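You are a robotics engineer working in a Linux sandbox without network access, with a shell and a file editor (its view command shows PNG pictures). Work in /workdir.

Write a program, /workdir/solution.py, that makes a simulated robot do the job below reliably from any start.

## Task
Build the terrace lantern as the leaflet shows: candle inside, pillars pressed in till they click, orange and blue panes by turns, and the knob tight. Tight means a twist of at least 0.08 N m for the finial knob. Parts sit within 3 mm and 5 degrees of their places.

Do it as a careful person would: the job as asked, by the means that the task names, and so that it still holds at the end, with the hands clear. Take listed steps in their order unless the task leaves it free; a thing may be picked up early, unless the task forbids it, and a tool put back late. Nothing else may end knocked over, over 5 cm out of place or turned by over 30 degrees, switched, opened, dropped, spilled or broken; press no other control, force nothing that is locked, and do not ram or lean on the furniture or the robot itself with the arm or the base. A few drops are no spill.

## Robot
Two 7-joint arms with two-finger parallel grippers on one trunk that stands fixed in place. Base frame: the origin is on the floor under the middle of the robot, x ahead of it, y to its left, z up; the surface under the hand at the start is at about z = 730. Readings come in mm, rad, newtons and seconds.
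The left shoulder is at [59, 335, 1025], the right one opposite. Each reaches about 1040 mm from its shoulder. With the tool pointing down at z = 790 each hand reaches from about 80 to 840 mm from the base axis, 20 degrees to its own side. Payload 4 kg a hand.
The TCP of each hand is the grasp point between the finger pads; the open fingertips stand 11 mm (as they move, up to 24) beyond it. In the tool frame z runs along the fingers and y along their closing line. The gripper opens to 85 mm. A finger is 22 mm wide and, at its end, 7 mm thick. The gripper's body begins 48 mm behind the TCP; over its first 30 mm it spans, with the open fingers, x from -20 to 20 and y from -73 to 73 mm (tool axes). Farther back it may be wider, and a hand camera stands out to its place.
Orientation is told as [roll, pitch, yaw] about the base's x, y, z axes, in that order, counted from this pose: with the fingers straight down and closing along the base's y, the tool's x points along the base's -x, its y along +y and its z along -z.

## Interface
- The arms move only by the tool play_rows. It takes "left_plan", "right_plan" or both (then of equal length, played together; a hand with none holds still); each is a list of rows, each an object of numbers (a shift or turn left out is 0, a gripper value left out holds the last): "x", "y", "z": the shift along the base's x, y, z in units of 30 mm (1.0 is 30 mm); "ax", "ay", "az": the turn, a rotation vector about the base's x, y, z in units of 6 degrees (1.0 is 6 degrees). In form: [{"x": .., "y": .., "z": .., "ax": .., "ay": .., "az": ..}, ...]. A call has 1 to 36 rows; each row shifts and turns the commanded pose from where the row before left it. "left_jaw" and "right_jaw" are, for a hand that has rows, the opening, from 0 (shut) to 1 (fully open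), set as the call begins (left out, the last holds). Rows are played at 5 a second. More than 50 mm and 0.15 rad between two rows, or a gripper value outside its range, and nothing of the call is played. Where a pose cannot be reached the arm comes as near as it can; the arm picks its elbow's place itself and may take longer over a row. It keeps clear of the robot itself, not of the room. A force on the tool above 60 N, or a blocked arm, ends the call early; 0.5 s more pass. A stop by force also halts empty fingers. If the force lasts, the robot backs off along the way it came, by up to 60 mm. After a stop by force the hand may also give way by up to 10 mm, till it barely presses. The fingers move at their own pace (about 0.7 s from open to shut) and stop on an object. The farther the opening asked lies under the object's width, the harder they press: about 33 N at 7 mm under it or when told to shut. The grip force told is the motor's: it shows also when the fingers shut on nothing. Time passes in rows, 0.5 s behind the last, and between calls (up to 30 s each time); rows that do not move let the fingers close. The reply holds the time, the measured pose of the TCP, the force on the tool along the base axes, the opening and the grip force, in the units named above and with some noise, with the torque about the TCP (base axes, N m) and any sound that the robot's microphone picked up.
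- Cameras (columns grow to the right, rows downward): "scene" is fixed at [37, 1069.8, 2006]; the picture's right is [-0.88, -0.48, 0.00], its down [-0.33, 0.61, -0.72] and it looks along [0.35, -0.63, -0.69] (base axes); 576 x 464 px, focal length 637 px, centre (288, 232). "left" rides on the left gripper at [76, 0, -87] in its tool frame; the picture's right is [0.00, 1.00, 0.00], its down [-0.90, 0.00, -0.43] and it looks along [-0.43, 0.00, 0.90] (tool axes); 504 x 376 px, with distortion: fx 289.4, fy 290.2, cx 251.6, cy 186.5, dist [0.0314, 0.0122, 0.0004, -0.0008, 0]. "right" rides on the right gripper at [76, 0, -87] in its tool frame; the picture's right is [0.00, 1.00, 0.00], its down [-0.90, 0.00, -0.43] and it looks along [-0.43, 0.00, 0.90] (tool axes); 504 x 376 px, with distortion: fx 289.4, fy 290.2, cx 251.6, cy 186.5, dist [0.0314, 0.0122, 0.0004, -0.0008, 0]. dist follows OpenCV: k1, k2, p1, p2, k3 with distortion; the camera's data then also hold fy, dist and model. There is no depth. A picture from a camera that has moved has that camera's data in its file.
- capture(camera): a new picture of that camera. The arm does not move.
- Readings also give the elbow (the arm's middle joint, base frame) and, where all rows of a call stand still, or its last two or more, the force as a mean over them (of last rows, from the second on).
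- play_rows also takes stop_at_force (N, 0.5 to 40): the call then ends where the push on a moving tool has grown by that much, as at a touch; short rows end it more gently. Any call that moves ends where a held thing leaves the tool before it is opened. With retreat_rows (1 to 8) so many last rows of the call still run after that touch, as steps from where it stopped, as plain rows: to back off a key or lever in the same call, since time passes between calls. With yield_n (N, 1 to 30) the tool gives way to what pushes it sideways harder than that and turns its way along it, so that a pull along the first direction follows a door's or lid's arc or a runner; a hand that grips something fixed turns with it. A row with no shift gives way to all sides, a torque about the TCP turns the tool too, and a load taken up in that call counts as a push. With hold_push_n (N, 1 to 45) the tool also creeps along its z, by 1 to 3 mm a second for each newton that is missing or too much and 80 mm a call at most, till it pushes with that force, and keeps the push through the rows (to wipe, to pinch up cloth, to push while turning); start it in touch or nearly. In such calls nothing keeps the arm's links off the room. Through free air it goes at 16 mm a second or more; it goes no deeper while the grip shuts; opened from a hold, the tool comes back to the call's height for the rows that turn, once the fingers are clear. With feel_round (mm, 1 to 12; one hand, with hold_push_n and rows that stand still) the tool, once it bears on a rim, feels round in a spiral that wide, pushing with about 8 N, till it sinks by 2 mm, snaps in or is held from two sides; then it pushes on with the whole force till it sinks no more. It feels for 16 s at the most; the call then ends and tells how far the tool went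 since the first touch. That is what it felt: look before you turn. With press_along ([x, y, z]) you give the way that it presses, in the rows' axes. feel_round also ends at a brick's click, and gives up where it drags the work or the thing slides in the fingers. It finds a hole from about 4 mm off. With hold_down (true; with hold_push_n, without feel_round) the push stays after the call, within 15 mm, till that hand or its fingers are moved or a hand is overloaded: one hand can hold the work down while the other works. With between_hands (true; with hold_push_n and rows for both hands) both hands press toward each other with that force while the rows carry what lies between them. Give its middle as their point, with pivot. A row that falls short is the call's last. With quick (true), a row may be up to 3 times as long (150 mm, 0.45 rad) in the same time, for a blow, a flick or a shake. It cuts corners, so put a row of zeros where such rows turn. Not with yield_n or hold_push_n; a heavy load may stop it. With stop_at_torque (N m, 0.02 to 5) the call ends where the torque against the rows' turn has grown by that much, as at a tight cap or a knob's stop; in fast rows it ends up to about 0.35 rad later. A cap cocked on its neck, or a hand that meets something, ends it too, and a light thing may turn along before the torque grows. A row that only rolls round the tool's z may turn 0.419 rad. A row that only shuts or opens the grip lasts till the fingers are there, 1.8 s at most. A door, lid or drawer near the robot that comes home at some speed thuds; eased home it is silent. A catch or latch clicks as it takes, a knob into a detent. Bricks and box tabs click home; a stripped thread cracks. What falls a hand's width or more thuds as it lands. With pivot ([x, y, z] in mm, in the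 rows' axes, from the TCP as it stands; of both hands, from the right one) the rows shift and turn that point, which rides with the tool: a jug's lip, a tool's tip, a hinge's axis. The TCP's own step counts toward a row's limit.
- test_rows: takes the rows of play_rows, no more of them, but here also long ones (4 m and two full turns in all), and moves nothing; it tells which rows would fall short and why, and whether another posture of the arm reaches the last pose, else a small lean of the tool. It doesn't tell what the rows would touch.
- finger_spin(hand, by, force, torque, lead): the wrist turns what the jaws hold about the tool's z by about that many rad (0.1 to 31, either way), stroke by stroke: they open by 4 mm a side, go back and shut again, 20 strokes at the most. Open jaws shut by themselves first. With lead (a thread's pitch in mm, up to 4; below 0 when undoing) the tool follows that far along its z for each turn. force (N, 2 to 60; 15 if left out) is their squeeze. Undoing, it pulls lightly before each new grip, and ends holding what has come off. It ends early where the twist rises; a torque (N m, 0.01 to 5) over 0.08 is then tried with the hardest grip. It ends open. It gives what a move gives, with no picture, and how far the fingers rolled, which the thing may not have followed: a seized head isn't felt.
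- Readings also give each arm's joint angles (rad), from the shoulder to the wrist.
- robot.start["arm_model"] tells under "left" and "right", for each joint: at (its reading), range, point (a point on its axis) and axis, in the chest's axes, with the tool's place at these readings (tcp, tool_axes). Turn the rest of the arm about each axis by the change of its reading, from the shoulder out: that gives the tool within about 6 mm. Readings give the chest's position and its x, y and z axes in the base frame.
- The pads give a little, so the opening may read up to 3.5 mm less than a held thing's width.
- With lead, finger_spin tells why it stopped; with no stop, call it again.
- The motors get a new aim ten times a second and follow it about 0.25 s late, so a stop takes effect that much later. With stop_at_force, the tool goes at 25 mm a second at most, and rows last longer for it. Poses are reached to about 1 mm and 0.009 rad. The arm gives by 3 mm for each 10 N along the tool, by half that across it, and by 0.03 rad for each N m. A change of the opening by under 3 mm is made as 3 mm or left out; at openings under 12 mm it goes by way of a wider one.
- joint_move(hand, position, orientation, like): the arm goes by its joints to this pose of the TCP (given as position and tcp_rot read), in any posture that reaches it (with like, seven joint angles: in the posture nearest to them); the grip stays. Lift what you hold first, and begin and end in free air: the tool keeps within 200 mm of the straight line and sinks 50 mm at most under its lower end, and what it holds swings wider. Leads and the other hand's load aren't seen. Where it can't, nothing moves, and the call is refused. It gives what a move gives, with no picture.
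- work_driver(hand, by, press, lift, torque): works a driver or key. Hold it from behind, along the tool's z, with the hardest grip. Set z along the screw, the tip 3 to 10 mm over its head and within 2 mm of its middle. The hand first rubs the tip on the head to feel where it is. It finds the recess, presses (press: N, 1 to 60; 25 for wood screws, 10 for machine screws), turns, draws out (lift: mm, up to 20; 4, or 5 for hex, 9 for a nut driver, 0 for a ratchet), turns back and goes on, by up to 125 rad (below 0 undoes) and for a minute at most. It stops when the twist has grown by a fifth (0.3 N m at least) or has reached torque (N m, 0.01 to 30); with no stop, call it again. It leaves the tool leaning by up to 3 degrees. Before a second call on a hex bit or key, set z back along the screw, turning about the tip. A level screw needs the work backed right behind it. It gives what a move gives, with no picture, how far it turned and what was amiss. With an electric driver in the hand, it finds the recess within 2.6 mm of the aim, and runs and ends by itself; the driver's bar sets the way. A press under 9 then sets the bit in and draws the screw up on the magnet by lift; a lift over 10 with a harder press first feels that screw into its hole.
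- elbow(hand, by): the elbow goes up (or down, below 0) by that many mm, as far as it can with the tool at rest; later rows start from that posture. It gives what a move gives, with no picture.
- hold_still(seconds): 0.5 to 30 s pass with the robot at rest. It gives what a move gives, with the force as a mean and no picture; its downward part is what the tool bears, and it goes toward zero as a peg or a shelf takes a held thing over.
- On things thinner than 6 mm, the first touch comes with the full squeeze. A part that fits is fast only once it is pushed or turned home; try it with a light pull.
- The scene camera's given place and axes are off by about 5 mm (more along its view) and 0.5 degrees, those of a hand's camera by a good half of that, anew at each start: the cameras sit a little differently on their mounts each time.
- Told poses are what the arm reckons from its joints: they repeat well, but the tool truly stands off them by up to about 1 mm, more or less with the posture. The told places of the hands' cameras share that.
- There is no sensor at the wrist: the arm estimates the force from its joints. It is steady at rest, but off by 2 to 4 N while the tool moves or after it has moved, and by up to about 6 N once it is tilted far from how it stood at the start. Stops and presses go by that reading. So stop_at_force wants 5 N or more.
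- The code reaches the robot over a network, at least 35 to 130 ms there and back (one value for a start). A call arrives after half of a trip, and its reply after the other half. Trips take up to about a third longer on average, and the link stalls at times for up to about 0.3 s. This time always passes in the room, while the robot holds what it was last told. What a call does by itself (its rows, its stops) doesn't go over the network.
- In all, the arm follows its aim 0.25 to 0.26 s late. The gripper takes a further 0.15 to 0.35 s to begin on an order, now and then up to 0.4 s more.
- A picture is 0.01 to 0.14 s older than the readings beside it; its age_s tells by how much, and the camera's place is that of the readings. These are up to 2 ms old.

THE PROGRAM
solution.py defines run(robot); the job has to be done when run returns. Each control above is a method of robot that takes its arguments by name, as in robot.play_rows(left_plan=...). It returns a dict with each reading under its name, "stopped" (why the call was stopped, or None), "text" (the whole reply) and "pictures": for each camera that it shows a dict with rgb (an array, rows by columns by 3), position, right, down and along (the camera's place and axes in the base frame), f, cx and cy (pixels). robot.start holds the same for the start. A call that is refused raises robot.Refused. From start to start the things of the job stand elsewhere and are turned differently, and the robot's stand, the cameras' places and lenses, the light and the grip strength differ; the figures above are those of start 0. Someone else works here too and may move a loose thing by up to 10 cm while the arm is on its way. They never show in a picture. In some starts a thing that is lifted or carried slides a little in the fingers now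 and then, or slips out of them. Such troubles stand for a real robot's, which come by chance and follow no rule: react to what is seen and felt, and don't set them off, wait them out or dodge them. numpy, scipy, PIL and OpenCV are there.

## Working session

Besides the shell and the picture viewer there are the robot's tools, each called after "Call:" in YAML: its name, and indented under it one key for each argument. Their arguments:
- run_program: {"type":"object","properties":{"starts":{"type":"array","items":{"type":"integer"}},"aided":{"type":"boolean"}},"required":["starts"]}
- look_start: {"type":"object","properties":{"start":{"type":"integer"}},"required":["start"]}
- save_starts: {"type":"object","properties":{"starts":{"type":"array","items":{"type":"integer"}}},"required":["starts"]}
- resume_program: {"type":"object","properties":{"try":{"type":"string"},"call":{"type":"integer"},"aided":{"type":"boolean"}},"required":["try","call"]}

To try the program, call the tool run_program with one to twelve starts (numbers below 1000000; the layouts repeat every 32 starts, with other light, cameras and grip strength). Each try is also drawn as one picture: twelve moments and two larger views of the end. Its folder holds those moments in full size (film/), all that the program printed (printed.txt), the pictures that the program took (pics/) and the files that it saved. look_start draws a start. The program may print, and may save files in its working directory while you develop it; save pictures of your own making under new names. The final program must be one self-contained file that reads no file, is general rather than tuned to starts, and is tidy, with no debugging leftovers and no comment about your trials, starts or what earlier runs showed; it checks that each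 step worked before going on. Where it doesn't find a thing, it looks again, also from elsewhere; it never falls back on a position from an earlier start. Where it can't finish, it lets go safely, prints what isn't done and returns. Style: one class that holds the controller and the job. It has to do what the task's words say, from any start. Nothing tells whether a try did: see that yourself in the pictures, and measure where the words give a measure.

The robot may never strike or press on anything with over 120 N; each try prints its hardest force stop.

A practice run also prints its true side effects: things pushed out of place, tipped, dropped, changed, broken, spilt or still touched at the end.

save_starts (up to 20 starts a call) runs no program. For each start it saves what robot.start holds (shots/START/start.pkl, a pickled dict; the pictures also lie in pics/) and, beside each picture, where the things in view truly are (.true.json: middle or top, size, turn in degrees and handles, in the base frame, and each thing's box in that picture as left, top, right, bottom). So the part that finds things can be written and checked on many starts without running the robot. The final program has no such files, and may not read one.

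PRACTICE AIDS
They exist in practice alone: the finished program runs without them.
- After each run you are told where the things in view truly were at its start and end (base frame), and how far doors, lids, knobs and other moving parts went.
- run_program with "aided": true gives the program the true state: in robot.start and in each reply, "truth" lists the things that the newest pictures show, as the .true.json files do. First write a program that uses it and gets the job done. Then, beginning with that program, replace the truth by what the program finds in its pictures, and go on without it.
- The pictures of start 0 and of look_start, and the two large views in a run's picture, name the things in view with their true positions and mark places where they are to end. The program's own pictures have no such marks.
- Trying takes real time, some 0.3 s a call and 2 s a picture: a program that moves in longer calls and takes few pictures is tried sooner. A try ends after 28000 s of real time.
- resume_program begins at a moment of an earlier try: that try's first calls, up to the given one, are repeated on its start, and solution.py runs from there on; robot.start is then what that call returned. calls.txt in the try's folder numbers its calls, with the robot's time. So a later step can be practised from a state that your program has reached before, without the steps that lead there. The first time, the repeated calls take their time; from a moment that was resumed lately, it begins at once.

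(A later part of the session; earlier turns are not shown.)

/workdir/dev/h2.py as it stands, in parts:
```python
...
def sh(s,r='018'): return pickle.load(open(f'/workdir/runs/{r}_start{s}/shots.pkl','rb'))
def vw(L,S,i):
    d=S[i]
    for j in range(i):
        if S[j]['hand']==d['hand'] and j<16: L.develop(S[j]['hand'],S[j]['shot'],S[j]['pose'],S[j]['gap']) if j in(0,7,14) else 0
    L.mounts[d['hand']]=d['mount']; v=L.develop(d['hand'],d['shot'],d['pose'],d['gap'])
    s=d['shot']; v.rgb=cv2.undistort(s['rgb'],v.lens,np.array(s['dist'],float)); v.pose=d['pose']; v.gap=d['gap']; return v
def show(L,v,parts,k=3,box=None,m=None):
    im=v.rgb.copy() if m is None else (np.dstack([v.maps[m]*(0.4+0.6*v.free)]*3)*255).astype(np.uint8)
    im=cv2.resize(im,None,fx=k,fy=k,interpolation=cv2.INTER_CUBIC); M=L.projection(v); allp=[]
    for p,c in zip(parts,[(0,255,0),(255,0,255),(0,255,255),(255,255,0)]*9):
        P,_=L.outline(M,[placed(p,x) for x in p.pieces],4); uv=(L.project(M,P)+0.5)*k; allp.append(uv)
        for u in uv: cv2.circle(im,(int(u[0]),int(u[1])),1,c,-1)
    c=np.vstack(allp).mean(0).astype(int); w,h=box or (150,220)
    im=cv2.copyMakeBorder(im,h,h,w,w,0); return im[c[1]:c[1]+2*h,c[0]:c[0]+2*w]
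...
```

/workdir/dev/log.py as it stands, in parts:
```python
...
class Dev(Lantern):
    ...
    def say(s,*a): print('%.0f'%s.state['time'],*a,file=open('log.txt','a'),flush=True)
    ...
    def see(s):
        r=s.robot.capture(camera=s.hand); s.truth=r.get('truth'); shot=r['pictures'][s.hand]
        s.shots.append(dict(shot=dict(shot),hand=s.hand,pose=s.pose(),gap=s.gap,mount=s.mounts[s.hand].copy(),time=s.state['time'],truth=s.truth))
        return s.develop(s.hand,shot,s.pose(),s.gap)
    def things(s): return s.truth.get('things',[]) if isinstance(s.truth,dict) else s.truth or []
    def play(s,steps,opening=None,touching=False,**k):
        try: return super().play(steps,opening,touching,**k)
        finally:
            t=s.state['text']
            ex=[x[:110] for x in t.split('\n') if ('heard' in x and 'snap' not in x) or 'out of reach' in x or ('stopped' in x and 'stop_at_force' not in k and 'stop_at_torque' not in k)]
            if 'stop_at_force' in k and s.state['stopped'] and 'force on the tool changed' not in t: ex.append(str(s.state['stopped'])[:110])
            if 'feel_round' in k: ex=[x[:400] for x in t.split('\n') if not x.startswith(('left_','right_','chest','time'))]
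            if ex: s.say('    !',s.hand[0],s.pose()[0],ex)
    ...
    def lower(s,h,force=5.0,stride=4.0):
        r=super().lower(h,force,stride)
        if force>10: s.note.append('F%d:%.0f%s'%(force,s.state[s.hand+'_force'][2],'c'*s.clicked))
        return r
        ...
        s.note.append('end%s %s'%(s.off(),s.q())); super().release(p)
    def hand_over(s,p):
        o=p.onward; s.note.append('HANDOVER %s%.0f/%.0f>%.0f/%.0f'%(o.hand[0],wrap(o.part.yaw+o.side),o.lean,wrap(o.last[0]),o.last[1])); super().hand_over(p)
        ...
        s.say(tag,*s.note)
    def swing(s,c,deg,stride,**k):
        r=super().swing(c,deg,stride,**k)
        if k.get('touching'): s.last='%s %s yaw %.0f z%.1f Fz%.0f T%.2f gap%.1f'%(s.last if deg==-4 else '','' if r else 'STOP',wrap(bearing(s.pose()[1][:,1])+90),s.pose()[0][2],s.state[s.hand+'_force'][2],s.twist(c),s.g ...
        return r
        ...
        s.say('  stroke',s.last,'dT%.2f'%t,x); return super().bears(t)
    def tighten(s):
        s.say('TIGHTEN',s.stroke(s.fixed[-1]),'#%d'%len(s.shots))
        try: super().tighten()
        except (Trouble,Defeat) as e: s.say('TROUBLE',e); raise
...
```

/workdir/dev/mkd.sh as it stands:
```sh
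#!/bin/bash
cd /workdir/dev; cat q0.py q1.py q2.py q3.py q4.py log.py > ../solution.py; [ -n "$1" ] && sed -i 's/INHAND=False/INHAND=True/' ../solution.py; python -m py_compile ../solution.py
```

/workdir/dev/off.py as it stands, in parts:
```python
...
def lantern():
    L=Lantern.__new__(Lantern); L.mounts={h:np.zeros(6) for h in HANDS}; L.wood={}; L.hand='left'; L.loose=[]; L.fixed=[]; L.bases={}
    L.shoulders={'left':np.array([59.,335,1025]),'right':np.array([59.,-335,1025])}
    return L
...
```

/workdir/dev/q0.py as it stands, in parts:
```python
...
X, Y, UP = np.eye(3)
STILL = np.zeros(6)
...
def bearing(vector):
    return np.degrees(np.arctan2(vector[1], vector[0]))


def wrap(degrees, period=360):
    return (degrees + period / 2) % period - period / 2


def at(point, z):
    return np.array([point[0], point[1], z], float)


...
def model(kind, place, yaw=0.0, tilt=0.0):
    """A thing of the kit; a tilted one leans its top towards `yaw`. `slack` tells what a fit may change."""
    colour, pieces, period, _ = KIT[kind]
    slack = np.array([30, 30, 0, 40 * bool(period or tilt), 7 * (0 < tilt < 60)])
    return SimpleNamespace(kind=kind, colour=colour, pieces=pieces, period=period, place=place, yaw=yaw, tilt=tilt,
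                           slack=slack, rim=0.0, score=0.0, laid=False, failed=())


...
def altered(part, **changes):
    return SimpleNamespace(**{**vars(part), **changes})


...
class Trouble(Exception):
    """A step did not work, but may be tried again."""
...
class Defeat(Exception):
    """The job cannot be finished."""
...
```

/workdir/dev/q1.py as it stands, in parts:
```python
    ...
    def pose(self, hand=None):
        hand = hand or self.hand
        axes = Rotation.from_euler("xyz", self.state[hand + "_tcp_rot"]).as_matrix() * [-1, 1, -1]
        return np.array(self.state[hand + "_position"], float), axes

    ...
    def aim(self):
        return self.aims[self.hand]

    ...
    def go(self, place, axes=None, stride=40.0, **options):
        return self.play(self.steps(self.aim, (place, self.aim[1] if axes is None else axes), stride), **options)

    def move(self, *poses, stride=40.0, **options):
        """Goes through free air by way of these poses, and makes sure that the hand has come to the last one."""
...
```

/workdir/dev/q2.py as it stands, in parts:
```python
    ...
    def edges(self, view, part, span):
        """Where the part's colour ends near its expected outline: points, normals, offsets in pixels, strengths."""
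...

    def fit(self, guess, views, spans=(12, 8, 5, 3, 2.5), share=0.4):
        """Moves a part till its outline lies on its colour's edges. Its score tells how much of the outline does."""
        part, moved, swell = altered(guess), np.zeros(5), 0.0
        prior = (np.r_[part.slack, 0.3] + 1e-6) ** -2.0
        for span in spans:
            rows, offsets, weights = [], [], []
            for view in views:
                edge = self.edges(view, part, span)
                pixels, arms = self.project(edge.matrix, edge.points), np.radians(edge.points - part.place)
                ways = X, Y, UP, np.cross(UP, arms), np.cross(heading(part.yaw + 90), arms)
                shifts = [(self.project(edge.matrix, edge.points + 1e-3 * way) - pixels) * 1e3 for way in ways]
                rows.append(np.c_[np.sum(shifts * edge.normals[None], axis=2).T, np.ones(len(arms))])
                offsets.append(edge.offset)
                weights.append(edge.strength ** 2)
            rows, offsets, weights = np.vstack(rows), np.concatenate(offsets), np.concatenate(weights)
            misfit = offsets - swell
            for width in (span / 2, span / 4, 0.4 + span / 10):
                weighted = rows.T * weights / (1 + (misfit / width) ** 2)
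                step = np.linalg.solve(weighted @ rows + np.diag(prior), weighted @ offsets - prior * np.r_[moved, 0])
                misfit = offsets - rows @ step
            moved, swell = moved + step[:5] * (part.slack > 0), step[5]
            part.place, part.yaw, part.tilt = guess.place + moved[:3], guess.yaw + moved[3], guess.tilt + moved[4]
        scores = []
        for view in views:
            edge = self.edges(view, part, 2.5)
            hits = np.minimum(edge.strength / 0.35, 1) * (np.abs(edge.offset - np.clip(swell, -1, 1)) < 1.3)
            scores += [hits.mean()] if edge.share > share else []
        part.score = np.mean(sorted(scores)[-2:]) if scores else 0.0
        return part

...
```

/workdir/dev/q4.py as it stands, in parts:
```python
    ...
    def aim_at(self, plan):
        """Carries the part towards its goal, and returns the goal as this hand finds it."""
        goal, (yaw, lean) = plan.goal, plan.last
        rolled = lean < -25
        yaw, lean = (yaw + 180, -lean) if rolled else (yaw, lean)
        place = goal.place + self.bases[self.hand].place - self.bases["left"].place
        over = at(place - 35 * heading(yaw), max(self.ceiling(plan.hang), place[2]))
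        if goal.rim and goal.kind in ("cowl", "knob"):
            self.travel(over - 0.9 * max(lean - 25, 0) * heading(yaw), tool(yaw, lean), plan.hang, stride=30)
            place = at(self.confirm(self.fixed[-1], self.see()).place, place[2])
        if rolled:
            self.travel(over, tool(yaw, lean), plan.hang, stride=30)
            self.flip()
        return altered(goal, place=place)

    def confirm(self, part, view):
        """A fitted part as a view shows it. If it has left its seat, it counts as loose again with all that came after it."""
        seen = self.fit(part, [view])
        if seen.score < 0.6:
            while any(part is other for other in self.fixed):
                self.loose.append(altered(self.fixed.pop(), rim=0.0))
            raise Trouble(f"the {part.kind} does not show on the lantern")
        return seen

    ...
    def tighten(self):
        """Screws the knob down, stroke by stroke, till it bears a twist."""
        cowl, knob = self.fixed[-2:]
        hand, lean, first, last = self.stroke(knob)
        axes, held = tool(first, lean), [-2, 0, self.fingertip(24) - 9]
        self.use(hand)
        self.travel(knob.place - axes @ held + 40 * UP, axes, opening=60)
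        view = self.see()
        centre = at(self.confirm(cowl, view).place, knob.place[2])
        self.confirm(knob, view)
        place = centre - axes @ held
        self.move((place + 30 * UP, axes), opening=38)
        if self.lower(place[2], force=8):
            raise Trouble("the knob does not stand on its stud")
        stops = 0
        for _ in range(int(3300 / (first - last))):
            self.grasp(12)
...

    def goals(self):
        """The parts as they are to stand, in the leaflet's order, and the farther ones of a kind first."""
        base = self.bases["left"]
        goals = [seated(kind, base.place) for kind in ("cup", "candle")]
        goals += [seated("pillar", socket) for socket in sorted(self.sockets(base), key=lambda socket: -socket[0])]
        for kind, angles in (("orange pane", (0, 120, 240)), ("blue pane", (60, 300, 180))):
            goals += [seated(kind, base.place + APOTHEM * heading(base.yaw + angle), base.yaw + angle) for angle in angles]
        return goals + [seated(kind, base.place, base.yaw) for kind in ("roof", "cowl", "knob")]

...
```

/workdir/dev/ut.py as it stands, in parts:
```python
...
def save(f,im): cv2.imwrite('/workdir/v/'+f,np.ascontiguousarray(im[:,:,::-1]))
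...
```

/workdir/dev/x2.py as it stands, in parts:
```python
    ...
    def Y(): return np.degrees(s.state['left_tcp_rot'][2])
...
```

Call:
run_program:
  starts: [1,109]
  aided: true

```text
start 1: the program ran to its end; ended at 88 s after 38 calls; force stops 0; side effects: none; picture: runs/021_start1/film.png
truly, at the start (base frame, mm): candle cup middle [699.0, 190.0, 756.0], turned -90.0 degrees; candle middle [699.0, 265.0, 770.0], turned -90.0 degrees; orange glass pane middle [589.0, 280.0, 797.0], turned 0.0 degrees; blue glass pane middle [589.0, 204.0, 797.0], turned 0.0 degrees; orange glass pane middle [589.0, 242.0, 797.0], turned 0.0 degrees; blue glass pane middle [589.0, 166.0, 797.0], turned 0.0 degrees; orange glass pane middle [589.0, 128.0, 797.0], turned 0.0 degrees; blue glass pane middle [589.0, 90.0, 797.0], turned 0.0 degrees; lantern roof middle [734.0, -225.0, 786.0], turned -90.0 degrees; copper cowl middle [521.0, -99.0, 749.0], turned 0.0 degrees; lantern pillar middle [564.0, -145.0, 799.0], turned -90.0 degrees; lantern pillar middle [564.0, -205.0, 799.0], turned -90.0 degrees; lantern pillar middle [564.0, -265.0, 799.0], turned -90.0 degrees; lantern pillar middle [624.0, -145.0, 799.0], turned -90.0 degrees; lantern pillar middle [624.0, -205.0, 799.0], turned -90.0 degrees; lantern pillar middle [624.0, -265.0, 799.0], turned -90.0 degrees
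truly, at the end (base frame, mm): candle cup middle [699.0, 190.0, 756.0], turned -90.0 degrees; candle middle [699.0, 265.0, 770.0], turned -90.0 degrees; orange glass pane middle [589.0, 280.0, 797.0], turned 0.0 degrees; blue glass pane middle [589.0, 204.0, 797.0], turned 0.0 degrees; orange glass pane middle [589.0, 242.0, 797.0], turned 0.0 degrees; blue glass pane middle [589.0, 166.0, 797.0], turned 0.0 degrees; orange glass pane middle [589.0, 128.0, 797.0], turned 0.0 degrees; blue glass pane middle [589.0, 90.0, 797.0], turned 0.0 degrees; lantern roof middle [734.0, -225.0, 786.0], turned -90.0 degrees; copper cowl middle [521.0, -99.0, 749.0], turned 0.0 degrees; lantern pillar middle [564.0, -145.0, 799.0], turned -90.0 degrees; lantern pillar middle [564.0, -205.0, 799.0], turned -90.0 degrees; lantern pillar middle [564.0, -265.0, 799.0], turned -90.0 degrees; lantern pillar middle [624.0, -145.0, 799.0], turned -90.0 degrees; lantern pillar middle [624.0, -205.0, 799.0], turned -90.0 degrees; lantern pillar middle [624.0, -265.0, 799.0], turned -90.0 degrees
-100 [0.23, 0.22, 0.21, 0.23, 0.22, 0.23] [0.24, 0.22, 0.22] [0.23, 0.22, 0.25] [109.78 110.01 110.01 110.01 110.01 110.01]
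100 [-0.08, -0.09, -0.09, -0.09, -0.08, -0.1] [-0.1, -0.09, -0.09] [-0.08, -0.09, -0.09] [-149.48 -149.71 -149.71 -149.71 -149.71 -149.71]
-100 [-0.18, -0.2, -0.2, -0.19, -0.2, -0.19] [-0.19, -0.19, -0.2] [-0.2, -0.18, -0.2] [110.18 110.18 110.18 110.18 110.18 110.18]
time: 87.6
left_position: [704.1, 3.1, 960.0]
left_tcp_rot: [0.002, 0.351, 1.923]
left_force: [0.0, -1.1, 1.6]
left_mean force: [0.04, -1.15, 1.59]
left_ft_torque: [0.0, 0.03, -0.2]
left_finger_gap: 85.2
left_grip_force: 0.1
left_joint angles: [0.604, 0.988, 0.808, 0.756, -0.969, 1.431, 1.155]
left_elbow: [355.1, 135.0, 1252.9]
right_position: [486.6, -242.0, 1052.9]
right_tcp_rot: [0.0, 0.0, 0.0]
right_force: [0.6, -1.1, -1.2]
right_mean force: [0.52, -1.21, -1.19]
right_ft_torque: [0.14, 0.14, -0.18]
right_finger_gap: 85.2
right_grip_force: 0.3
right_joint angles: [-0.489, 0.536, -1.148, 1.442, 0.485, 1.475, 2.492]
right_elbow: [241.1, -437.0, 1390.1]
left joints allow a turn about the tool's z of: [1.92, -4.189]
chest position: [0.0, 0.1, 1024.8]
chest axes: [[1.0, 0.0, 0.0], [0.0, 1.0, 0.0], [0.0, 0.0, 1.0]]

start 109: the program ran to its end; ended at 87 s after 38 calls; force stops 0; side effects: none; picture: runs/021_start109/film.png
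truly, at the start (base frame, mm): candle cup middle [559.0, 332.0, 751.0], turned 10.0 degrees; candle middle [749.0, 315.0, 770.0], turned -90.0 degrees; orange glass pane middle [639.0, 330.0, 797.0], turned 0.0 degrees; blue glass pane middle [639.0, 254.0, 797.0], turned 0.0 degrees; orange glass pane middle [639.0, 292.0, 797.0], turned 0.0 degrees; blue glass pane middle [639.0, 216.0, 797.0], turned 0.0 degrees; orange glass pane middle [639.0, 178.0, 797.0], turned 0.0 degrees; blue glass pane middle [639.0, 140.0, 797.0], turned 0.0 degrees; lantern roof middle [778.0, -214.0, 786.0], turned -157.0 degrees; copper cowl middle [749.0, 165.0, 749.0], turned -90.0 degrees; lantern pillar middle [614.0, -95.0, 799.0], turned -90.0 degrees; lantern pillar middle [614.0, -155.0, 799.0], turned -90.0 degrees; lantern pillar middle [614.0, -215.0, 799.0], turned -90.0 degrees; lantern pillar middle [674.0, -95.0, 799.0], turned -90.0 degrees; lantern pillar middle [674.0, -155.0, 799.0], turned -90.0 degrees; lantern pillar middle [674.0, -215.0, 799.0], turned -90.0 degrees
truly, at the end (base frame, mm): candle cup middle [559.0, 332.0, 751.0], turned 10.0 degrees; candle middle [749.0, 315.0, 770.0], turned -90.0 degrees; orange glass pane middle [639.0, 330.0, 797.0], turned 0.0 degrees; blue glass pane middle [639.0, 254.0, 797.0], turned 0.0 degrees; orange glass pane middle [639.0, 292.0, 797.0], turned 0.0 degrees; blue glass pane middle [639.0, 216.0, 797.0], turned 0.0 degrees; orange glass pane middle [639.0, 178.0, 797.0], turned 0.0 degrees; blue glass pane middle [639.0, 140.0, 797.0], turned 0.0 degrees; lantern roof middle [778.0, -214.0, 786.0], turned -157.0 degrees; copper cowl middle [749.0, 165.0, 749.0], turned -90.0 degrees; lantern pillar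 middle [614.0, -95.0, 799.0], turned -90.0 degrees; lantern pillar middle [614.0, -155.0, 799.0], turned -90.0 degrees; lantern pillar middle [614.0, -215.0, 799.0], turned -90.0 degrees; lantern pillar middle [674.0, -95.0, 799.0], turned -90.0 degrees; lantern pillar middle [674.0, -155.0, 799.0], turned -90.0 degrees; lantern pillar middle [674.0, -215.0, 799.0], turned -90.0 degrees
-100 [-0.11, -0.04, -0.03, -0.04, -0.04, -0.03] [-0.04, -0.03, -0.02] [-0.03, -0.03, -0.02] [109.66 109.89 109.89 109.89 109.89 109.89]
100 [0.11, 0.1, 0.1, 0.11, 0.1, 0.11] [0.11, 0.11, 0.12] [0.11, 0.11, 0.12] [-149.89 -150.   -150.   -150.   -150.   -150.  ]
-100 [-0.18, -0.11, -0.12, -0.12, -0.12, -0.13] [-0.13, -0.13, -0.11] [-0.12, -0.12, -0.12] [109.84 110.01 110.01 110.01 110.01 110.01]
time: 87.3
left_position: [704.3, 2.5, 960.7]
left_tcp_rot: [-0.002, 0.351, 1.92]
left_force: [2.9, -1.6, -1.1]
left_mean force: [2.98, -1.61, -1.07]
left_ft_torque: [0.22, 0.35, -0.12]
left_finger_gap: 85.2
left_grip_force: 0.1
left_joint angles: [0.325, 0.927, -0.099, 0.735, -0.19, 1.251, 0.885]
left_elbow: [380.0, 228.2, 1277.8]
right_position: [505.5, -200.0, 1024.2]
right_tcp_rot: [0.0, 0.0, -0.002]
right_force: [-1.5, 0.0, 0.3]
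right_mean force: [-1.52, -0.03, 0.3]
right_ft_torque: [-0.07, -0.2, -0.01]
right_finger_gap: 85.2
right_grip_force: 0.1
right_joint angles: [-0.265, 0.543, -0.911, 1.417, 0.428, 1.388, 2.487]
right_elbow: [262.8, -392.9, 1387.9]
left joints allow a turn about the tool's z of: [2.443, -4.189]
chest position: [0.2, -0.2, 1024.6]
chest axes: [[1.0, 0.0, 0.0], [0.0, 1.0, 0.0], [0.0, 0.0, 1.0]]
```

```bash
cd /workdir/dev && python - <<'EOF'
import re
p='q2.py'; t=open(p).read()
t=t.replace("def fit(self, guess, views, spans=(12, 8, 5, 3, 2.5), share=0.4):","def fit(self, guess, views, spans=(12, 8, 5, 3, 2.5)):")
t=t.replace("""            edge = self.edges(view, part, 2.5)
            hits = np.minimum(edge.strength / 0.35, 1) * (np.abs(edge.offset - np.clip(swell, -1, 1)) < 1.3)
            scores += [hits.mean()] if edge.share > share else []
""","""            edge = self.edges(view, part, 2.5)
            tolerance = max(1.3, 0.55 * view.lens[0, 0] / np.linalg.norm(part.place - view.place))
            hits = np.minimum(edge.strength / 0.35, 1) * (np.abs(edge.offset - np.clip(swell, -1, 1)) < tolerance)
            scores += [hits.mean()] if edge.share > 0.4 else []
""")
open(p,'w').write(t)
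p='q4.py'; t=open(p).read()
a=t.index('    def confirm('); b=t.index('    def hand_over(')
t=t[:a]+'''    def confirm(self, part):
        """Looks at a fitted part, and returns where it stands."""
        seen = self.fit(part, [self.see()])
        if seen.score < 0.35:
            self.lose(part)
        return seen.place

    def lose(self, part):
        """Counts a part that has left the lantern as loose again, with all that came after it."""
        while any(part is other for other in self.fixed):
            self.loose.append(altered(self.fixed.pop(), rim=0.0))
        raise Trouble(f"the {part.kind} has left the lantern")

'''+t[b:]
t=t.replace("place = at(self.confirm(self.fixed[-1], self.see()).place, place[2])","place = at(self.confirm(self.fixed[-1]), place[2])")
a=t.index('        view = self.see()\n        centre = at(self.confirm(cowl'); b=t.index('    def goals(')
t=t[:a]+'''        centre = at(self.confirm(cowl), knob.place[2])
        place = centre - axes @ held
        self.move((place + 30 * UP, axes), opening=38)
        if self.lower(place[2], force=8):
            raise Trouble("the knob does not stand on its stud")
        stops = 0
        for _ in range(int(2900 / (first - last))):
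            self.grasp(12)
            if self.gap < 20:
                self.lose(knob)
            self.go(self.aim[0] - 2 * UP, touching=True)
            if not self.swing(centre, last - first, 8, touching=True, stop_at_torque=0.35):
                self.swing(centre, -4, 2, touching=True)
            self.play([STILL] * 2, touching=True)
            angle, twist = wrap(first - bearing(self.pose()[1][:, 1]) - 90), self.twist(centre)
            self.grasp(38)
            stops = stops + 1 if self.bears(twist - self.twist(centre)) else 0
            if stops == 20:
                return
            if angle > 20:
                self.swing(centre, angle, 20, quick=True)
            self.move((place, axes))
        raise Defeat("the knob does not get tight")

    def bears(self, twist):
        return twist > 0.15

'''+t[b:]
open(p,'w').write(t)
p='log.py'; t=open(p).read()
a=t.index('    def swing('); b=t.index('    def tighten(')
t=t[:a]+'''    def Y(s): return wrap(bearing(s.pose()[1][:,1])+90)
    def swing(s,c,deg,stride,**k):
        r=super().swing(c,deg,stride,**k); s.c=c
        if k.get('touching'): s.last='%s %s yaw %.1f T%.2f'%(s.last if deg==-4 else '','' if r else 'STOP',s.Y(),s.twist(c))
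        return r
    def grasp(s,o):
        s.y0=s.Y(),s.pose()[0]; super().grasp(o)
    def bears(s,t):
        x=''; dy=s.Y()-s.y0[0]; dp=s.pose()[0]-s.y0[1]; T=s.twist(s.c)
        if s.INHAND: s.see(); x=[(k['centre'][2],k.get('yaw',k.get('turn'))) for k in s.things() if 'knob' in k['name']]
        s.say('  stroke',s.last,'T%.2f dT%.2f dY%.2f dp%s'%(T+t,t,dy,dp.round(1)),x); return super().bears(t)
'''+t[b:]
open(p,'w').write(t)
EOF
cat > dg.sh <<'EOF'
#!/bin/bash
# digest of a run's logs
for d in /workdir/runs/$1_start*; do echo "== $(basename $d)"; grep -E "TROUBLE|SEEK|FOUND|UNWIND|UNSEEN|HANDOVER|  ! |END|felt:|probed:False|probed:True [1-9][0-9]|SLIDE([3-9]|[1-9][0-9])\." $d/log.txt | sed -E 's/ q-?[0-9.,-]+//g; s/ true\[[^ ]* [^ ]* [^ ]* [0-9]+\)\]//; s/ held\[[^]]*\]//g; s/; the commanded pose is now the.*//' | cut -c1-${2:-200}; done
EOF
chmod +x dg.sh; ./mkd.sh 1
```

```text
(no output)
```

Call:
run_program:
  starts: [130,134,135,136]
  aided: true

```text
start 130: the program ran to its end; ended at 916 s after 613 calls; force stops 0; side effects: none; picture: runs/022_start130/film.png
truly, at the start (base frame, mm): candle cup middle [699.0, 190.0, 756.0], turned -90.0 degrees; candle middle [746.0, 296.0, 770.0], turned -178.0 degrees; orange glass pane middle [589.0, 280.0, 797.0], turned 0.0 degrees; blue glass pane middle [589.0, 204.0, 797.0], turned 0.0 degrees; orange glass pane middle [589.0, 242.0, 797.0], turned 0.0 degrees; blue glass pane middle [589.0, 166.0, 797.0], turned 0.0 degrees; orange glass pane middle [589.0, 128.0, 797.0], turned 0.0 degrees; blue glass pane middle [589.0, 90.0, 797.0], turned 0.0 degrees; lantern roof middle [777.0, -259.0, 786.0], turned 85.0 degrees; copper cowl middle [699.0, 115.0, 749.0],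 turned -90.0 degrees; lantern pillar middle [564.0, -145.0, 799.0], turned -90.0 degrees; lantern pillar middle [564.0, -205.0, 799.0], turned -90.0 degrees; lantern pillar middle [564.0, -265.0, 799.0], turned -90.0 degrees; lantern pillar middle [624.0, -145.0, 799.0], turned -90.0 degrees; lantern pillar middle [624.0, -205.0, 799.0], turned -90.0 degrees; lantern pillar middle [624.0, -265.0, 799.0], turned -90.0 degrees
truly, at the end (base frame, mm): orange glass pane middle [670.0, 34.0, 801.0], turned 29.0 degrees; blue glass pane middle [644.0, -9.0, 801.0], turned 89.0 degrees; blue glass pane middle [720.0, 33.0, 801.0], turned -31.0 degrees; lantern roof middle [694.0, -10.0, 888.0], turned 87.0 degrees; copper cowl middle [694.0, -10.0, 916.0], turned -99.0 degrees; lantern pillar middle [644.0, 20.0, 804.0], turned -92.0 degrees; lantern pillar middle [745.0, 18.0, 804.0], turned -76.0 degrees; lantern pillar middle [695.0, 48.0, 804.0], turned -76.0 degrees; finial knob middle [694.0, -10.0, 936.0], turned 21.0 degrees
Not done: tightening the knob (the knob does not get tight).

start 134: the program ran to its end; ended at 323 s after 209 calls; force stops 0; side effects: none; picture: runs/022_start134/film.png
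truly, at the start (base frame, mm): candle cup middle [521.0, 159.0, 756.0], turned -148.0 degrees; candle middle [699.0, 265.0, 770.0], turned -90.0 degrees; orange glass pane middle [589.0, 280.0, 797.0], turned 0.0 degrees; blue glass pane middle [589.0, 204.0, 797.0], turned 0.0 degrees; orange glass pane middle [589.0, 242.0, 797.0], turned 0.0 degrees; blue glass pane middle [589.0, 166.0, 797.0], turned 0.0 degrees; orange glass pane middle [589.0, 128.0, 797.0], turned 0.0 degrees; blue glass pane middle [589.0, 90.0, 797.0], turned 0.0 degrees; lantern roof middle [768.0, -244.0, 786.0], turned -176.0 degrees; copper cowl middle [802.0, -57.0, 749.0], turned 25.0 degrees; lantern pillar middle [564.0, -145.0, 799.0], turned -90.0 degrees; lantern pillar middle [564.0, -205.0, 799.0], turned -90.0 degrees; lantern pillar middle [564.0, -265.0, 799.0], turned -90.0 degrees; lantern pillar middle [624.0, -145.0, 799.0], turned -90.0 degrees; lantern pillar middle [624.0, -205.0, 799.0], turned -90.0 degrees; lantern pillar middle [624.0, -265.0, 799.0], turned -90.0 degrees
truly, at the end (base frame, mm): candle cup middle [694.0, -11.0, 760.0], turned -132.0 degrees; candle middle [694.0, -11.0, 778.0], turned -105.0 degrees; orange glass pane middle [589.0, 280.0, 797.0], turned 0.0 degrees; blue glass pane middle [589.0, 204.0, 797.0], turned 0.0 degrees; orange glass pane middle [589.0, 242.0, 797.0], turned 0.0 degrees; blue glass pane middle [589.0, 166.0, 797.0], turned 0.0 degrees; lantern roof middle [768.0, -244.0, 786.0], turned -176.0 degrees; copper cowl middle [569.0, -25.0, 749.0], turned 53.0 degrees; lantern pillar middle [744.0, 19.0, 804.0], turned -75.0 degrees; lantern pillar middle [694.0, 47.0, 804.0], turned -75.0 degrees; lantern pillar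 middle [644.0, 18.0, 804.0], turned -75.0 degrees; lantern pillar middle [694.0, -69.0, 804.0], turned -90.0 degrees; lantern pillar middle [744.0, -39.0, 804.0], turned -75.0 degrees; finial knob middle [526.0, -79.0, 757.0], turned 73.0 degrees
Not done: pillar, orange pane, orange pane, orange pane, blue pane, blue pane, blue pane, roof, cowl, knob, tightening the knob (there is no clear way to bring the pillar).

start 135: the program ran to its end; ended at 1133 s after 760 calls; force stops 0; side effects: none; picture: runs/022_start135/film.png
truly, at the start (base frame, mm): candle cup middle [593.0, 66.0, 756.0], turned 105.0 degrees; candle middle [749.0, 315.0, 770.0], turned -90.0 degrees; orange glass pane middle [639.0, 330.0, 797.0], turned 0.0 degrees; blue glass pane middle [639.0, 254.0, 797.0], turned 0.0 degrees; orange glass pane middle [639.0, 292.0, 797.0], turned 0.0 degrees; blue glass pane middle [639.0, 216.0, 797.0], turned 0.0 degrees; orange glass pane middle [639.0, 178.0, 797.0], turned 0.0 degrees; blue glass pane middle [639.0, 140.0, 797.0], turned 0.0 degrees; lantern roof middle [768.0, -181.0, 786.0], turned -77.0 degrees; copper cowl middle [565.0, 151.0, 748.0], turned -94.0 degrees; lantern pillar middle [614.0, -95.0, 799.0], turned -90.0 degrees; lantern pillar middle [614.0, -155.0, 799.0], turned -90.0 degrees; lantern pillar middle [614.0, -215.0, 799.0], turned -90.0 degrees; lantern pillar middle [674.0, -95.0, 799.0], turned -90.0 degrees; lantern pillar middle [674.0, -155.0, 799.0], turned -90.0 degrees; lantern pillar middle [674.0, -215.0, 799.0], turned -90.0 degrees
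truly, at the end (base frame, mm): orange glass pane middle [721.0, 85.0, 801.0], turned 28.0 degrees; blue glass pane middle [771.0, 82.0, 801.0], turned -32.0 degrees; lantern roof middle [744.0, 40.0, 888.0], turned -94.0 degrees; copper cowl middle [744.0, 40.0, 916.0], turned -119.0 degrees; lantern pillar middle [746.0, 98.0, 804.0], turned -109.0 degrees; lantern pillar middle [695.0, 70.0, 804.0], turned -77.0 degrees; lantern pillar middle [795.0, 67.0, 804.0], turned -92.0 degrees; finial knob middle [744.0, 40.0, 936.0], turned 142.0 degrees
Not done: tightening the knob (the knob does not get tight).

start 136: the program ran to its end; ended at 941 s after 625 calls; force stops 0; side effects: none; picture: runs/022_start136/film.png
truly, at the start (base frame, mm): candle cup middle [571.0, 251.0, 756.0], turned -35.0 degrees; candle middle [826.0, 395.0, 770.0], turned -69.0 degrees; orange glass pane middle [639.0, 380.0, 797.0], turned 0.0 degrees; blue glass pane middle [639.0, 304.0, 797.0], turned 0.0 degrees; orange glass pane middle [639.0, 342.0, 797.0], turned 0.0 degrees; blue glass pane middle [639.0, 266.0, 797.0], turned 0.0 degrees; orange glass pane middle [639.0, 228.0, 797.0], turned 0.0 degrees; blue glass pane middle [639.0, 190.0, 797.0], turned 0.0 degrees; lantern roof middle [795.0, -127.0, 786.0], turned 2.0 degrees; copper cowl middle [749.0, 215.0, 749.0], turned -90.0 degrees; lantern pillar middle [614.0, -45.0, 799.0], turned -90.0 degrees; lantern pillar middle [614.0, -105.0, 799.0], turned -90.0 degrees; lantern pillar middle [614.0, -165.0, 799.0], turned -90.0 degrees; lantern pillar middle [674.0, -45.0, 799.0], turned -90.0 degrees; lantern pillar middle [674.0, -105.0, 799.0], turned -90.0 degrees; lantern pillar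 middle [674.0, -165.0, 799.0], turned -90.0 degrees
truly, at the end (base frame, mm): orange glass pane middle [720.0, 134.0, 801.0], turned 28.0 degrees; blue glass pane middle [694.0, 91.0, 801.0], turned -92.0 degrees; blue glass pane middle [771.0, 132.0, 801.0], turned -32.0 degrees; lantern roof middle [744.0, 89.0, 888.0], turned 26.0 degrees; copper cowl middle [744.0, 89.0, 916.0], turned -93.0 degrees; lantern pillar middle [695.0, 120.0, 804.0], turned -76.0 degrees; lantern pillar middle [795.0, 117.0, 804.0], turned -77.0 degrees; lantern pillar middle [746.0, 147.0, 804.0], turned -77.0 degrees; lantern pillar middle [693.0, 62.0, 804.0], turned -76.0 degrees; finial knob middle [744.0, 89.0, 936.0], turned 91.0 degrees
Not done: tightening the knob (the knob does not get tight).
```

```bash
cd /workdir/dev && ./dg.sh 022 230; for s in 130 135 136; do echo == $s; grep stroke ../runs/022_start$s/log.txt | sed -E 's/^[0-9]+ +stroke +//; s/np.float64//g; s/ +/ /g' | cut -c1-110 | tail -n 15; done
```

```text
== 022_start130
240     ! r [688.7  45.4 846.7] ["right joints allow a turn about the tool's z of: [3.491, -3.665]", 'the right tool went since the first touch: [-2.0, -0.3, -0.9]', 'heard: snap', 'stopped in row 2 (right hand): it sank and bears
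243 pill r15/20>30/20 #26 d[0.2 0.2] s0.81 gap9.6/33N at[ 0.1  0.7 11. ] #28 SLIDE0.8 RIM[ 0.1  0.7 10.2] felt:True c end[-1.3  0.3 -1.4]
454 blue l-0/25>-30/25 #41 d[-0.   0.1] s0.99 gap2.9/28N at[ 0.2 -0.8 15.7] #43 SLIDE0.7 RIM[ 0.2 -0.8 15. ] probed:True 17s end[ 1.2 -0.  -1. ]
528 blue r1/30>90/30 #46 d[-0.3  0. ] s1.00 gap2.9/28N at[-0.1  0.5 15.8] #48 SLIDE0.6 RIM[-0.1  0.5 15.2] probed:True 13s end[ 0.6  0.4 -0.4]
910 TROUBLE the knob does not get tight
916 END cpu 25
== 022_start134
52   SEEK roof None #16
67   FOUND [ 768. -245.  790.] y-26 t0 s0.92
308     ! r [ 630.7 -152.1  982. ] ['heard: thud', 'stopped in row 5 (right hand): the held thing left the tool
312   SEEK pillar [ 630.7 -152.1  982. ] #37
317   FOUND [ 810. -127.  750.] y453 t90 s0.99
317 TROUBLE pill r15/20>30/20 #35 d[ 1.4 -1.4] s0.75 gap9.5/34N RECOVER gap0.0 at[ 631. -152.  982.] #36 UNSEEN stopped in row 5 (right hand): the held thing left the tool
323 END cpu 21
== 022_start135
53   SEEK roof None #16
66   FOUND [ 769. -182.  786.] y12 t0 s1.00
290 pill l-45/20>-30/20 #32 d[-0.1 -0.7] s0.75 gap9.6/42N at[ 0.4 -0.1 26.4] #33 SLIDE25.0 c end[ 0.4 -0.1  1.4]
535 blue l0/25>-90/25 #47 d[-1.8 -0.3] s0.97 gap3.0/36N at[-0.3 -0.2 15.7] #49 SLIDE2.5 RIM[-0.3 -0.2 13.2] probed:True 25s end[-0.2  0.1 -2.6]
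604   SEEK cowl [738.72517502 174.06556111 749.5       ] #55
610   FOUND [830. 140. 750.] y0 t0 s1.00
610 cowl l-16/20>-15/20 #54 UNSEEN
668     ! l [739.6  49.1 950.3] ['heard: thud']
682 TROUBLE the knob has left the lantern
685   SEEK knob [743.72517502  39.06556111 942.        ] #65
691   FOUND [ 809. -134.  757.] y34 t90 s0.94
691 knob l-45/50>-45/50 #64 UNSEEN
1126 TROUBLE the knob does not get tight
1133 END cpu 32
== 022_start136
395 oran l1/20>-30/20 #36 d[-0.1  1.2] s0.96 gap3.0/39N at[-0.4 -0.1 15.9] #38 SLIDE0.0 RIM[-0.4 -0.1 15.9] probed:True 21s end[ 0.5  1.3 -0.3]
429 blue l-1/25>-30/25 #39 d[-1.1 -1. ] s1.00 gap3.0/40N at[ 0.2 -0.1 15.7] #41 SLIDE0.8 RIM[ 0.2 -0.1 15. ] probed:True 10s end[ 0.3 -0.2 -0.8]
532 blue l0/20>-90/20 #44 d[-1.  -1.5] s1.00 gap3.0/39N at[ 1.3 -0.2 15.5] #46 SLIDE1.7 RIM[ 1.3 -0.2 13.8] probed:True 45s end[ 2.1 -0.1 -2.3]
541   SEEK roof [ 794.96469601 -127.61651579  786.        ] #48
560   FOUND [789. -65. 786.] y30 t0 s1.00
560 roof r17/30>45/30 #47 UNSEEN
608     ! l [744.8  88.8 935.5] ["left joints allow a turn about the tool's z of: [3.316, -3.316]", 'the left tool went since the first touch: [0.0, 0.1, -16.4]', 'stopped in row 2 (left hand): it sank and bears again, or is held 
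612 cowl l-15/16>-15/16 #57 d[-0.6 -0.2] s1.00 gap42.5/43N #58 under[ 0.4 -0.7] at[ 0.7 -0.2 18.2] #60 SLIDE1.2 RIM[ 0.7 -0.2 17. ] felt:True end[ 0.3  0.3 -0.8]
935 TROUBLE the knob does not get tight
941 END cpu 24
== 130
yaw -33.0 T-0.21 T-0.21 dT0.04 dY-0.15 dp[ 0. -0.1 -0.2] []
yaw -33.2 T0.07 T0.07 dT0.01 dY0.00 dp[-0.4 1. -2.1] []
yaw -33.3 T-0.16 T-0.16 dT-0.12 dY0.46 dp[-0.3 0.9 -1.7] []
yaw -33.0 T-0.06 T-0.04 dT0.16 dY0.00 dp[-0.5 0.8 -1.8] []
yaw -33.0 T-0.22 T-0.23 dT-0.05 dY-0.08 dp[-0.2 1.2 -1.6] []
yaw -33.3 T-0.14 T-0.15 dT-0.07 dY0.17 dp[-0.4 0.4 -1.3] []
yaw -33.1 T-0.02 T-0.03 dT0.02 dY-0.02 dp[-0.1 0.2 -1.7] []
yaw -33.1 T-0.08 T-0.07 dT0.01 dY-0.04 dp[-0.6 0.8 -1.4] []
yaw -33.2 T0.01 T0.01 dT0.08 dY-0.02 dp[ 0.3 1. -1.6] []
yaw -33.1 T-0.12 T-0.12 dT-0.00 dY0.00 dp[-0.4 0.2 -1.6] []
yaw -33.1 T0.01 T-0.06 dT0.12 dY-0.06 dp[-0.6 0.8 -0.1] []
STOP yaw 60.6 T-0.47 yaw 57.0 T-0.02 T-0.02 dT0.04 dY0.00 dp[ 0.1 -0.1 0. ] []
STOP yaw 77.1 T-0.23 yaw 73.5 T-0.10 T-0.12 dT0.01 dY0.00 dp[0. 0. 0.] []
yaw -32.5 T0.10 T0.03 dT0.20 dY0.00 dp[-0.3 0.8 0.1] []
STOP yaw 77.3 T-0.16 yaw 73.8 T0.02 T-0.02 dT-0.00 dY-0.02 dp[0. 0.1 0. ] []
== 135
yaw -68.4 T0.11 T0.11 dT-0.02 dY-0.16 dp[ 0.6 0.5 -2.1] []
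yaw -68.5 T0.18 T0.18 dT0.04 dY0.00 dp[-0.3 0.1 -1.3] []
yaw -68.8 T0.05 T0.05 dT0.09 dY0.47 dp[ 0.1 0.6 -1.7] []
yaw -68.7 T0.00 T0.01 dT-0.07 dY0.26 dp[ 0.8 0.8 -2.3] []
yaw -68.7 T-0.13 T-0.12 dT-0.08 dY0.00 dp[ 0. -0.1 -1.7] []
yaw -68.6 T0.01 T0.02 dT0.01 dY0.00 dp[-0.1 0.2 -1.9] []
yaw -68.5 T0.02 T0.04 dT0.07 dY-0.02 dp[-0.2 -0.1 -1.6] []
yaw -68.3 T0.17 T0.15 dT0.04 dY-0.05 dp[ 0.1 0. -2.2] []
STOP yaw -6.0 T0.12 yaw -9.1 T0.31 T0.17 dT0.20 dY-0.52 dp[0.1 0. 0. ] []
STOP yaw -29.8 T-0.02 yaw -33.3 T0.18 T0.20 dT0.03 dY0.00 dp[ 0.1 0. -0.9] []
STOP yaw -21.5 T-0.20 yaw -24.6 T0.20 T0.17 dT-0.03 dY0.00 dp[0.1 0.1 0.1] []
STOP yaw 6.9 T0.15 yaw 3.7 T0.48 T0.32 dT0.27 dY-0.52 dp[0. 0.1 0. ] []
STOP yaw 19.6 T-0.01 yaw 16.3 T0.11 T0.11 dT0.03 dY0.00 dp[0. 0. 0.] []
STOP yaw 18.8 T0.04 yaw 15.2 T0.15 T0.12 dT0.05 dY0.00 dp[ 0. 0.2 -0.2] []
STOP yaw -13.1 T-0.08 yaw -16.5 T0.42 T0.30 dT0.23 dY-0.23 dp[-0.3 -0.5 -0.2] []
== 136
yaw -79.7 T0.02 T0.02 dT0.02 dY-0.15 dp[-0.1 0. -0.1] []
yaw -79.7 T0.10 T0.11 dT0.00 dY0.00 dp[-0.6 -1.6 -1. ] []
yaw -79.9 T0.24 T0.22 dT0.08 dY-0.02 dp[-0.2 -2. -1.2] []
yaw -79.6 T0.13 T0.13 dT0.08 dY0.11 dp[ 0. 0.1 -0.2] []
yaw -79.7 T0.17 T0.16 dT-0.05 dY-0.16 dp[ 0. 0.1 -0.2] []
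yaw -79.9 T0.07 T0.08 dT-0.12 dY-0.07 dp[-0.1 -2. -1. ] []
yaw -79.8 T0.08 T0.07 dT-0.01 dY0.00 dp[-0.4 -1.7 -0.9] []
yaw -79.8 T0.17 T0.17 dT0.29 dY0.00 dp[-0.7 -1.2 -1.2] []
yaw -79.8 T0.13 T0.14 dT0.02 dY-0.29 dp[ 0. 0. -0.2] []
STOP yaw 18.1 T-0.02 yaw 14.3 T0.16 T0.16 dT-0.00 dY0.00 dp[-0.1 0. 0. ] []
STOP yaw -41.2 T0.22 yaw -44.4 T0.43 T0.34 dT0.21 dY-0.52 dp[ 0.4 -1.1 0.1] []
STOP yaw 25.3 T0.14 yaw 22.4 T0.14 T0.05 dT0.21 dY-0.46 dp[-0.1 0.1 0. ] []
STOP yaw 37.1 T-0.22 yaw 34.0 T0.06 T0.05 dT-0.00 dY0.00 dp[0. 0. 0.] []
STOP yaw 35.6 T-0.16 yaw 32.2 T0.28 T0.27 dT-0.00 dY-0.06 dp[ 0. 0.1 -0.1] []
STOP yaw 23.5 T-0.07 yaw 20.4 T0.34 T0.19 dT0.25 dY-0.61 dp[-0.1 0. 0. ] []
```

```bash
cd /workdir/runs && grep -h "probed" 020_*/log.txt 022_*/log.txt | sed -E 's/ q-?[0-9.,-]+//g; s/ held\[[^]]*\]//; s/#[0-9]+ //g; s/^[0-9]+ //; s/gap[0-9.]+\///; s/ +/ /g; s/RIM\[[^]]*\]//; s/probed:True//'; grep -B1 -A1 "thud" 022_start135/log.txt | cut -c1-330; grep -o "true\[([^)]*)" 022_start134/log.txt | tr '\n' ' '
```

```text
oranE r92/25>0/25 d[0.4 0.8] s0.99 25N true[([2.4, -0.8, 0.5], 1)] at[ 0.7 -0.6 15.4]   9s end[ 0.2 -0.3 11. ]
oran l1/20>30/20 d[-0.3 2.7] s0.92 20N true[([1.3, 0.5, 0.2], 0)] at[ 0.5 -0.5 15.9] SLIDE1.9   5s end[ 0.8 -0.5 -1.8]
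oran r-1/25>30/25 d[1.7 1.1] s0.96 31N true[([-1.7, -1.0, -0.5], 0)] at[ 0.3 -1.5 16.3] SLIDE0.0   25s end[0.9 0.3 0. ]
oran r1/30>-30/30 d[1. 1.7] s0.96 30N true[([-2.2, 0.3, -0.2], 0)] at[ 0.4 0.2 15.9] SLIDE0.1   9s end[ 1.9 -1.9 -0.2]
blue l-0/30>-30/30 d[ 0.1 -1.1] s0.60 31N true[([-1.0, -0.1, 0.3], 0)] at[ 0.4 -0.1 16. ] SLIDE1.7   6s end[ 0.5 0.1 -1.6]
blue r-0/30>90/30 d[ 0.7 -0.3] s1.00 30N true[([-0.2, -1.5, -0.3], 0)] at[ 0.4 0.2 16.4] SLIDE0.0   13s end[ 0.6 -0.1 0.3]
blue r1/30>30/30 d[-0.8 0.4] s1.00 33N true[([0.4, 0.5, 0.0], 0)] at[ 0.7 0.2 15.4] SLIDE1.7   5s end[ 0.7 0.1 -2. ]
blue r-0/35>30/35 d[0.4 0.3] s1.00 17N true[([0.3, 0.7, -5.3], 1)] at[ 0.6 0.3 20.5] SLIDE5.9   6s end[ 0.7 -0.3 -0.6]
blue l-0/25>-30/25 d[-0. 0.1] s0.99 28N true[([0.1, 0.6, 0.3], 0)] at[ 0.2 -0.8 15.7] SLIDE0.7   17s end[ 1.2 -0. -1. ]
blue r1/30>90/30 d[-0.3 0. ] s1.00 28N true[([0.4, 0.1, 0.1], 0)] at[-0.1 0.5 15.8] SLIDE0.6   13s end[ 0.6 0.4 -0.4]
oranE l-89/30>-0/30 d[-0.2 0.8] s0.97 42N true[([-0.6, 0.2, -0.7], 0)] at[-0.3 0.1 15.7]   9s end[ 0.6 0.7 11.5]
blue l-0/25>-30/25 d[-2.4 -0.1] s0.99 37N true[([0.5, -0.3, -0.6], 0)] at[ 0.6 0.3 15.9] SLIDE2.2   5s end[ 0.8 -0.4 -2.1]
blue l0/25>-90/25 d[-1.8 -0.3] s0.97 36N true[([0.7, -0.0, 0.4], 0)] at[-0.3 -0.2 15.7] SLIDE2.5   25s end[-0.2 0.1 -2.6]
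oran l1/20>-30/20 d[-0.1 1.2] s0.96 39N true[([0.1, -0.2, 0.0], 0)] at[-0.4 -0.1 15.9] SLIDE0.0   21s end[ 0.5 1.3 -0.3]
blue l-1/25>-30/25 d[-1.1 -1. ] s1.00 40N true[([0.7, -0.6, -0.1], 0)] at[ 0.2 -0.1 15.7] SLIDE0.8   10s end[ 0.3 -0.2 -0.8]
blue l0/20>-90/20 d[-1. -1.5] s1.00 39N true[([0.5, -0.9, 0.9], 0)] at[ 1.3 -0.2 15.5] SLIDE1.7   45s end[ 2.1 -0.1 -2.3]
637 cowl l-30/30>-30/30 #57 d[0.4 0.4] s1.00 q-1.1,1.2,0.8,-0.2 held[-1.5  0.9] gap43.7/38N #58 under[1.2 0.3] true[([-0.1, 0.6, 0.5], 1)] at[ 0.4 -0.4  0.3] end[ 0.4 -0.4  0.3] q-1.1,1.1,1.0,-0.5
668     ! l [739.6  49.1 950.3] ['heard: thud']
673 knob l-30/50>120/-40 #60 d[ 0.8 -0.6] s0.98 q-1.1,2.5,1.0,-1.9 held[0.1 0.4] gap23.7/42N flip #61 under[ 1.6 -0.3] true[] at[ 0.6 -0.5 -5.1] end[ 0.6 -0.5 -5.1] q-0.3,-0.5,0.7,-2.0 flip
true[([-0.4, -0.0, -0.4], 0) true[([1.9, 0.1, 0.2], 0) true[([1.9, 0.7, -0.5], 1) true[([1.6, 0.3, -1.5], 0) true[([1.5, 0.3, 0.0], 0) true[([0.7, -0.1, -0.2], 0) true[([1.1, -0.2, -0.5], 0) true[([1.0, 0.5, 0.5], 0) 
```

```bash
cd /workdir/dev && cat > k3.py <<'EOF'
from h2 import *
L=lantern(); S=sh(134,'022'); v=vw(L,S,38); a=show(L,v,[model('pillar',np.array([810,-127,750.]),93,90)],k=3,box=(200,200))
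S=sh(135,'022'); ims=[a]
for i in (60,61):
    v=vw(L,S,i); ims.append(cv2.resize(v.rgb,(536,400)))
save('a.png',np.hstack(ims))
EOF
python k3.py
```

```text
(no output)
```

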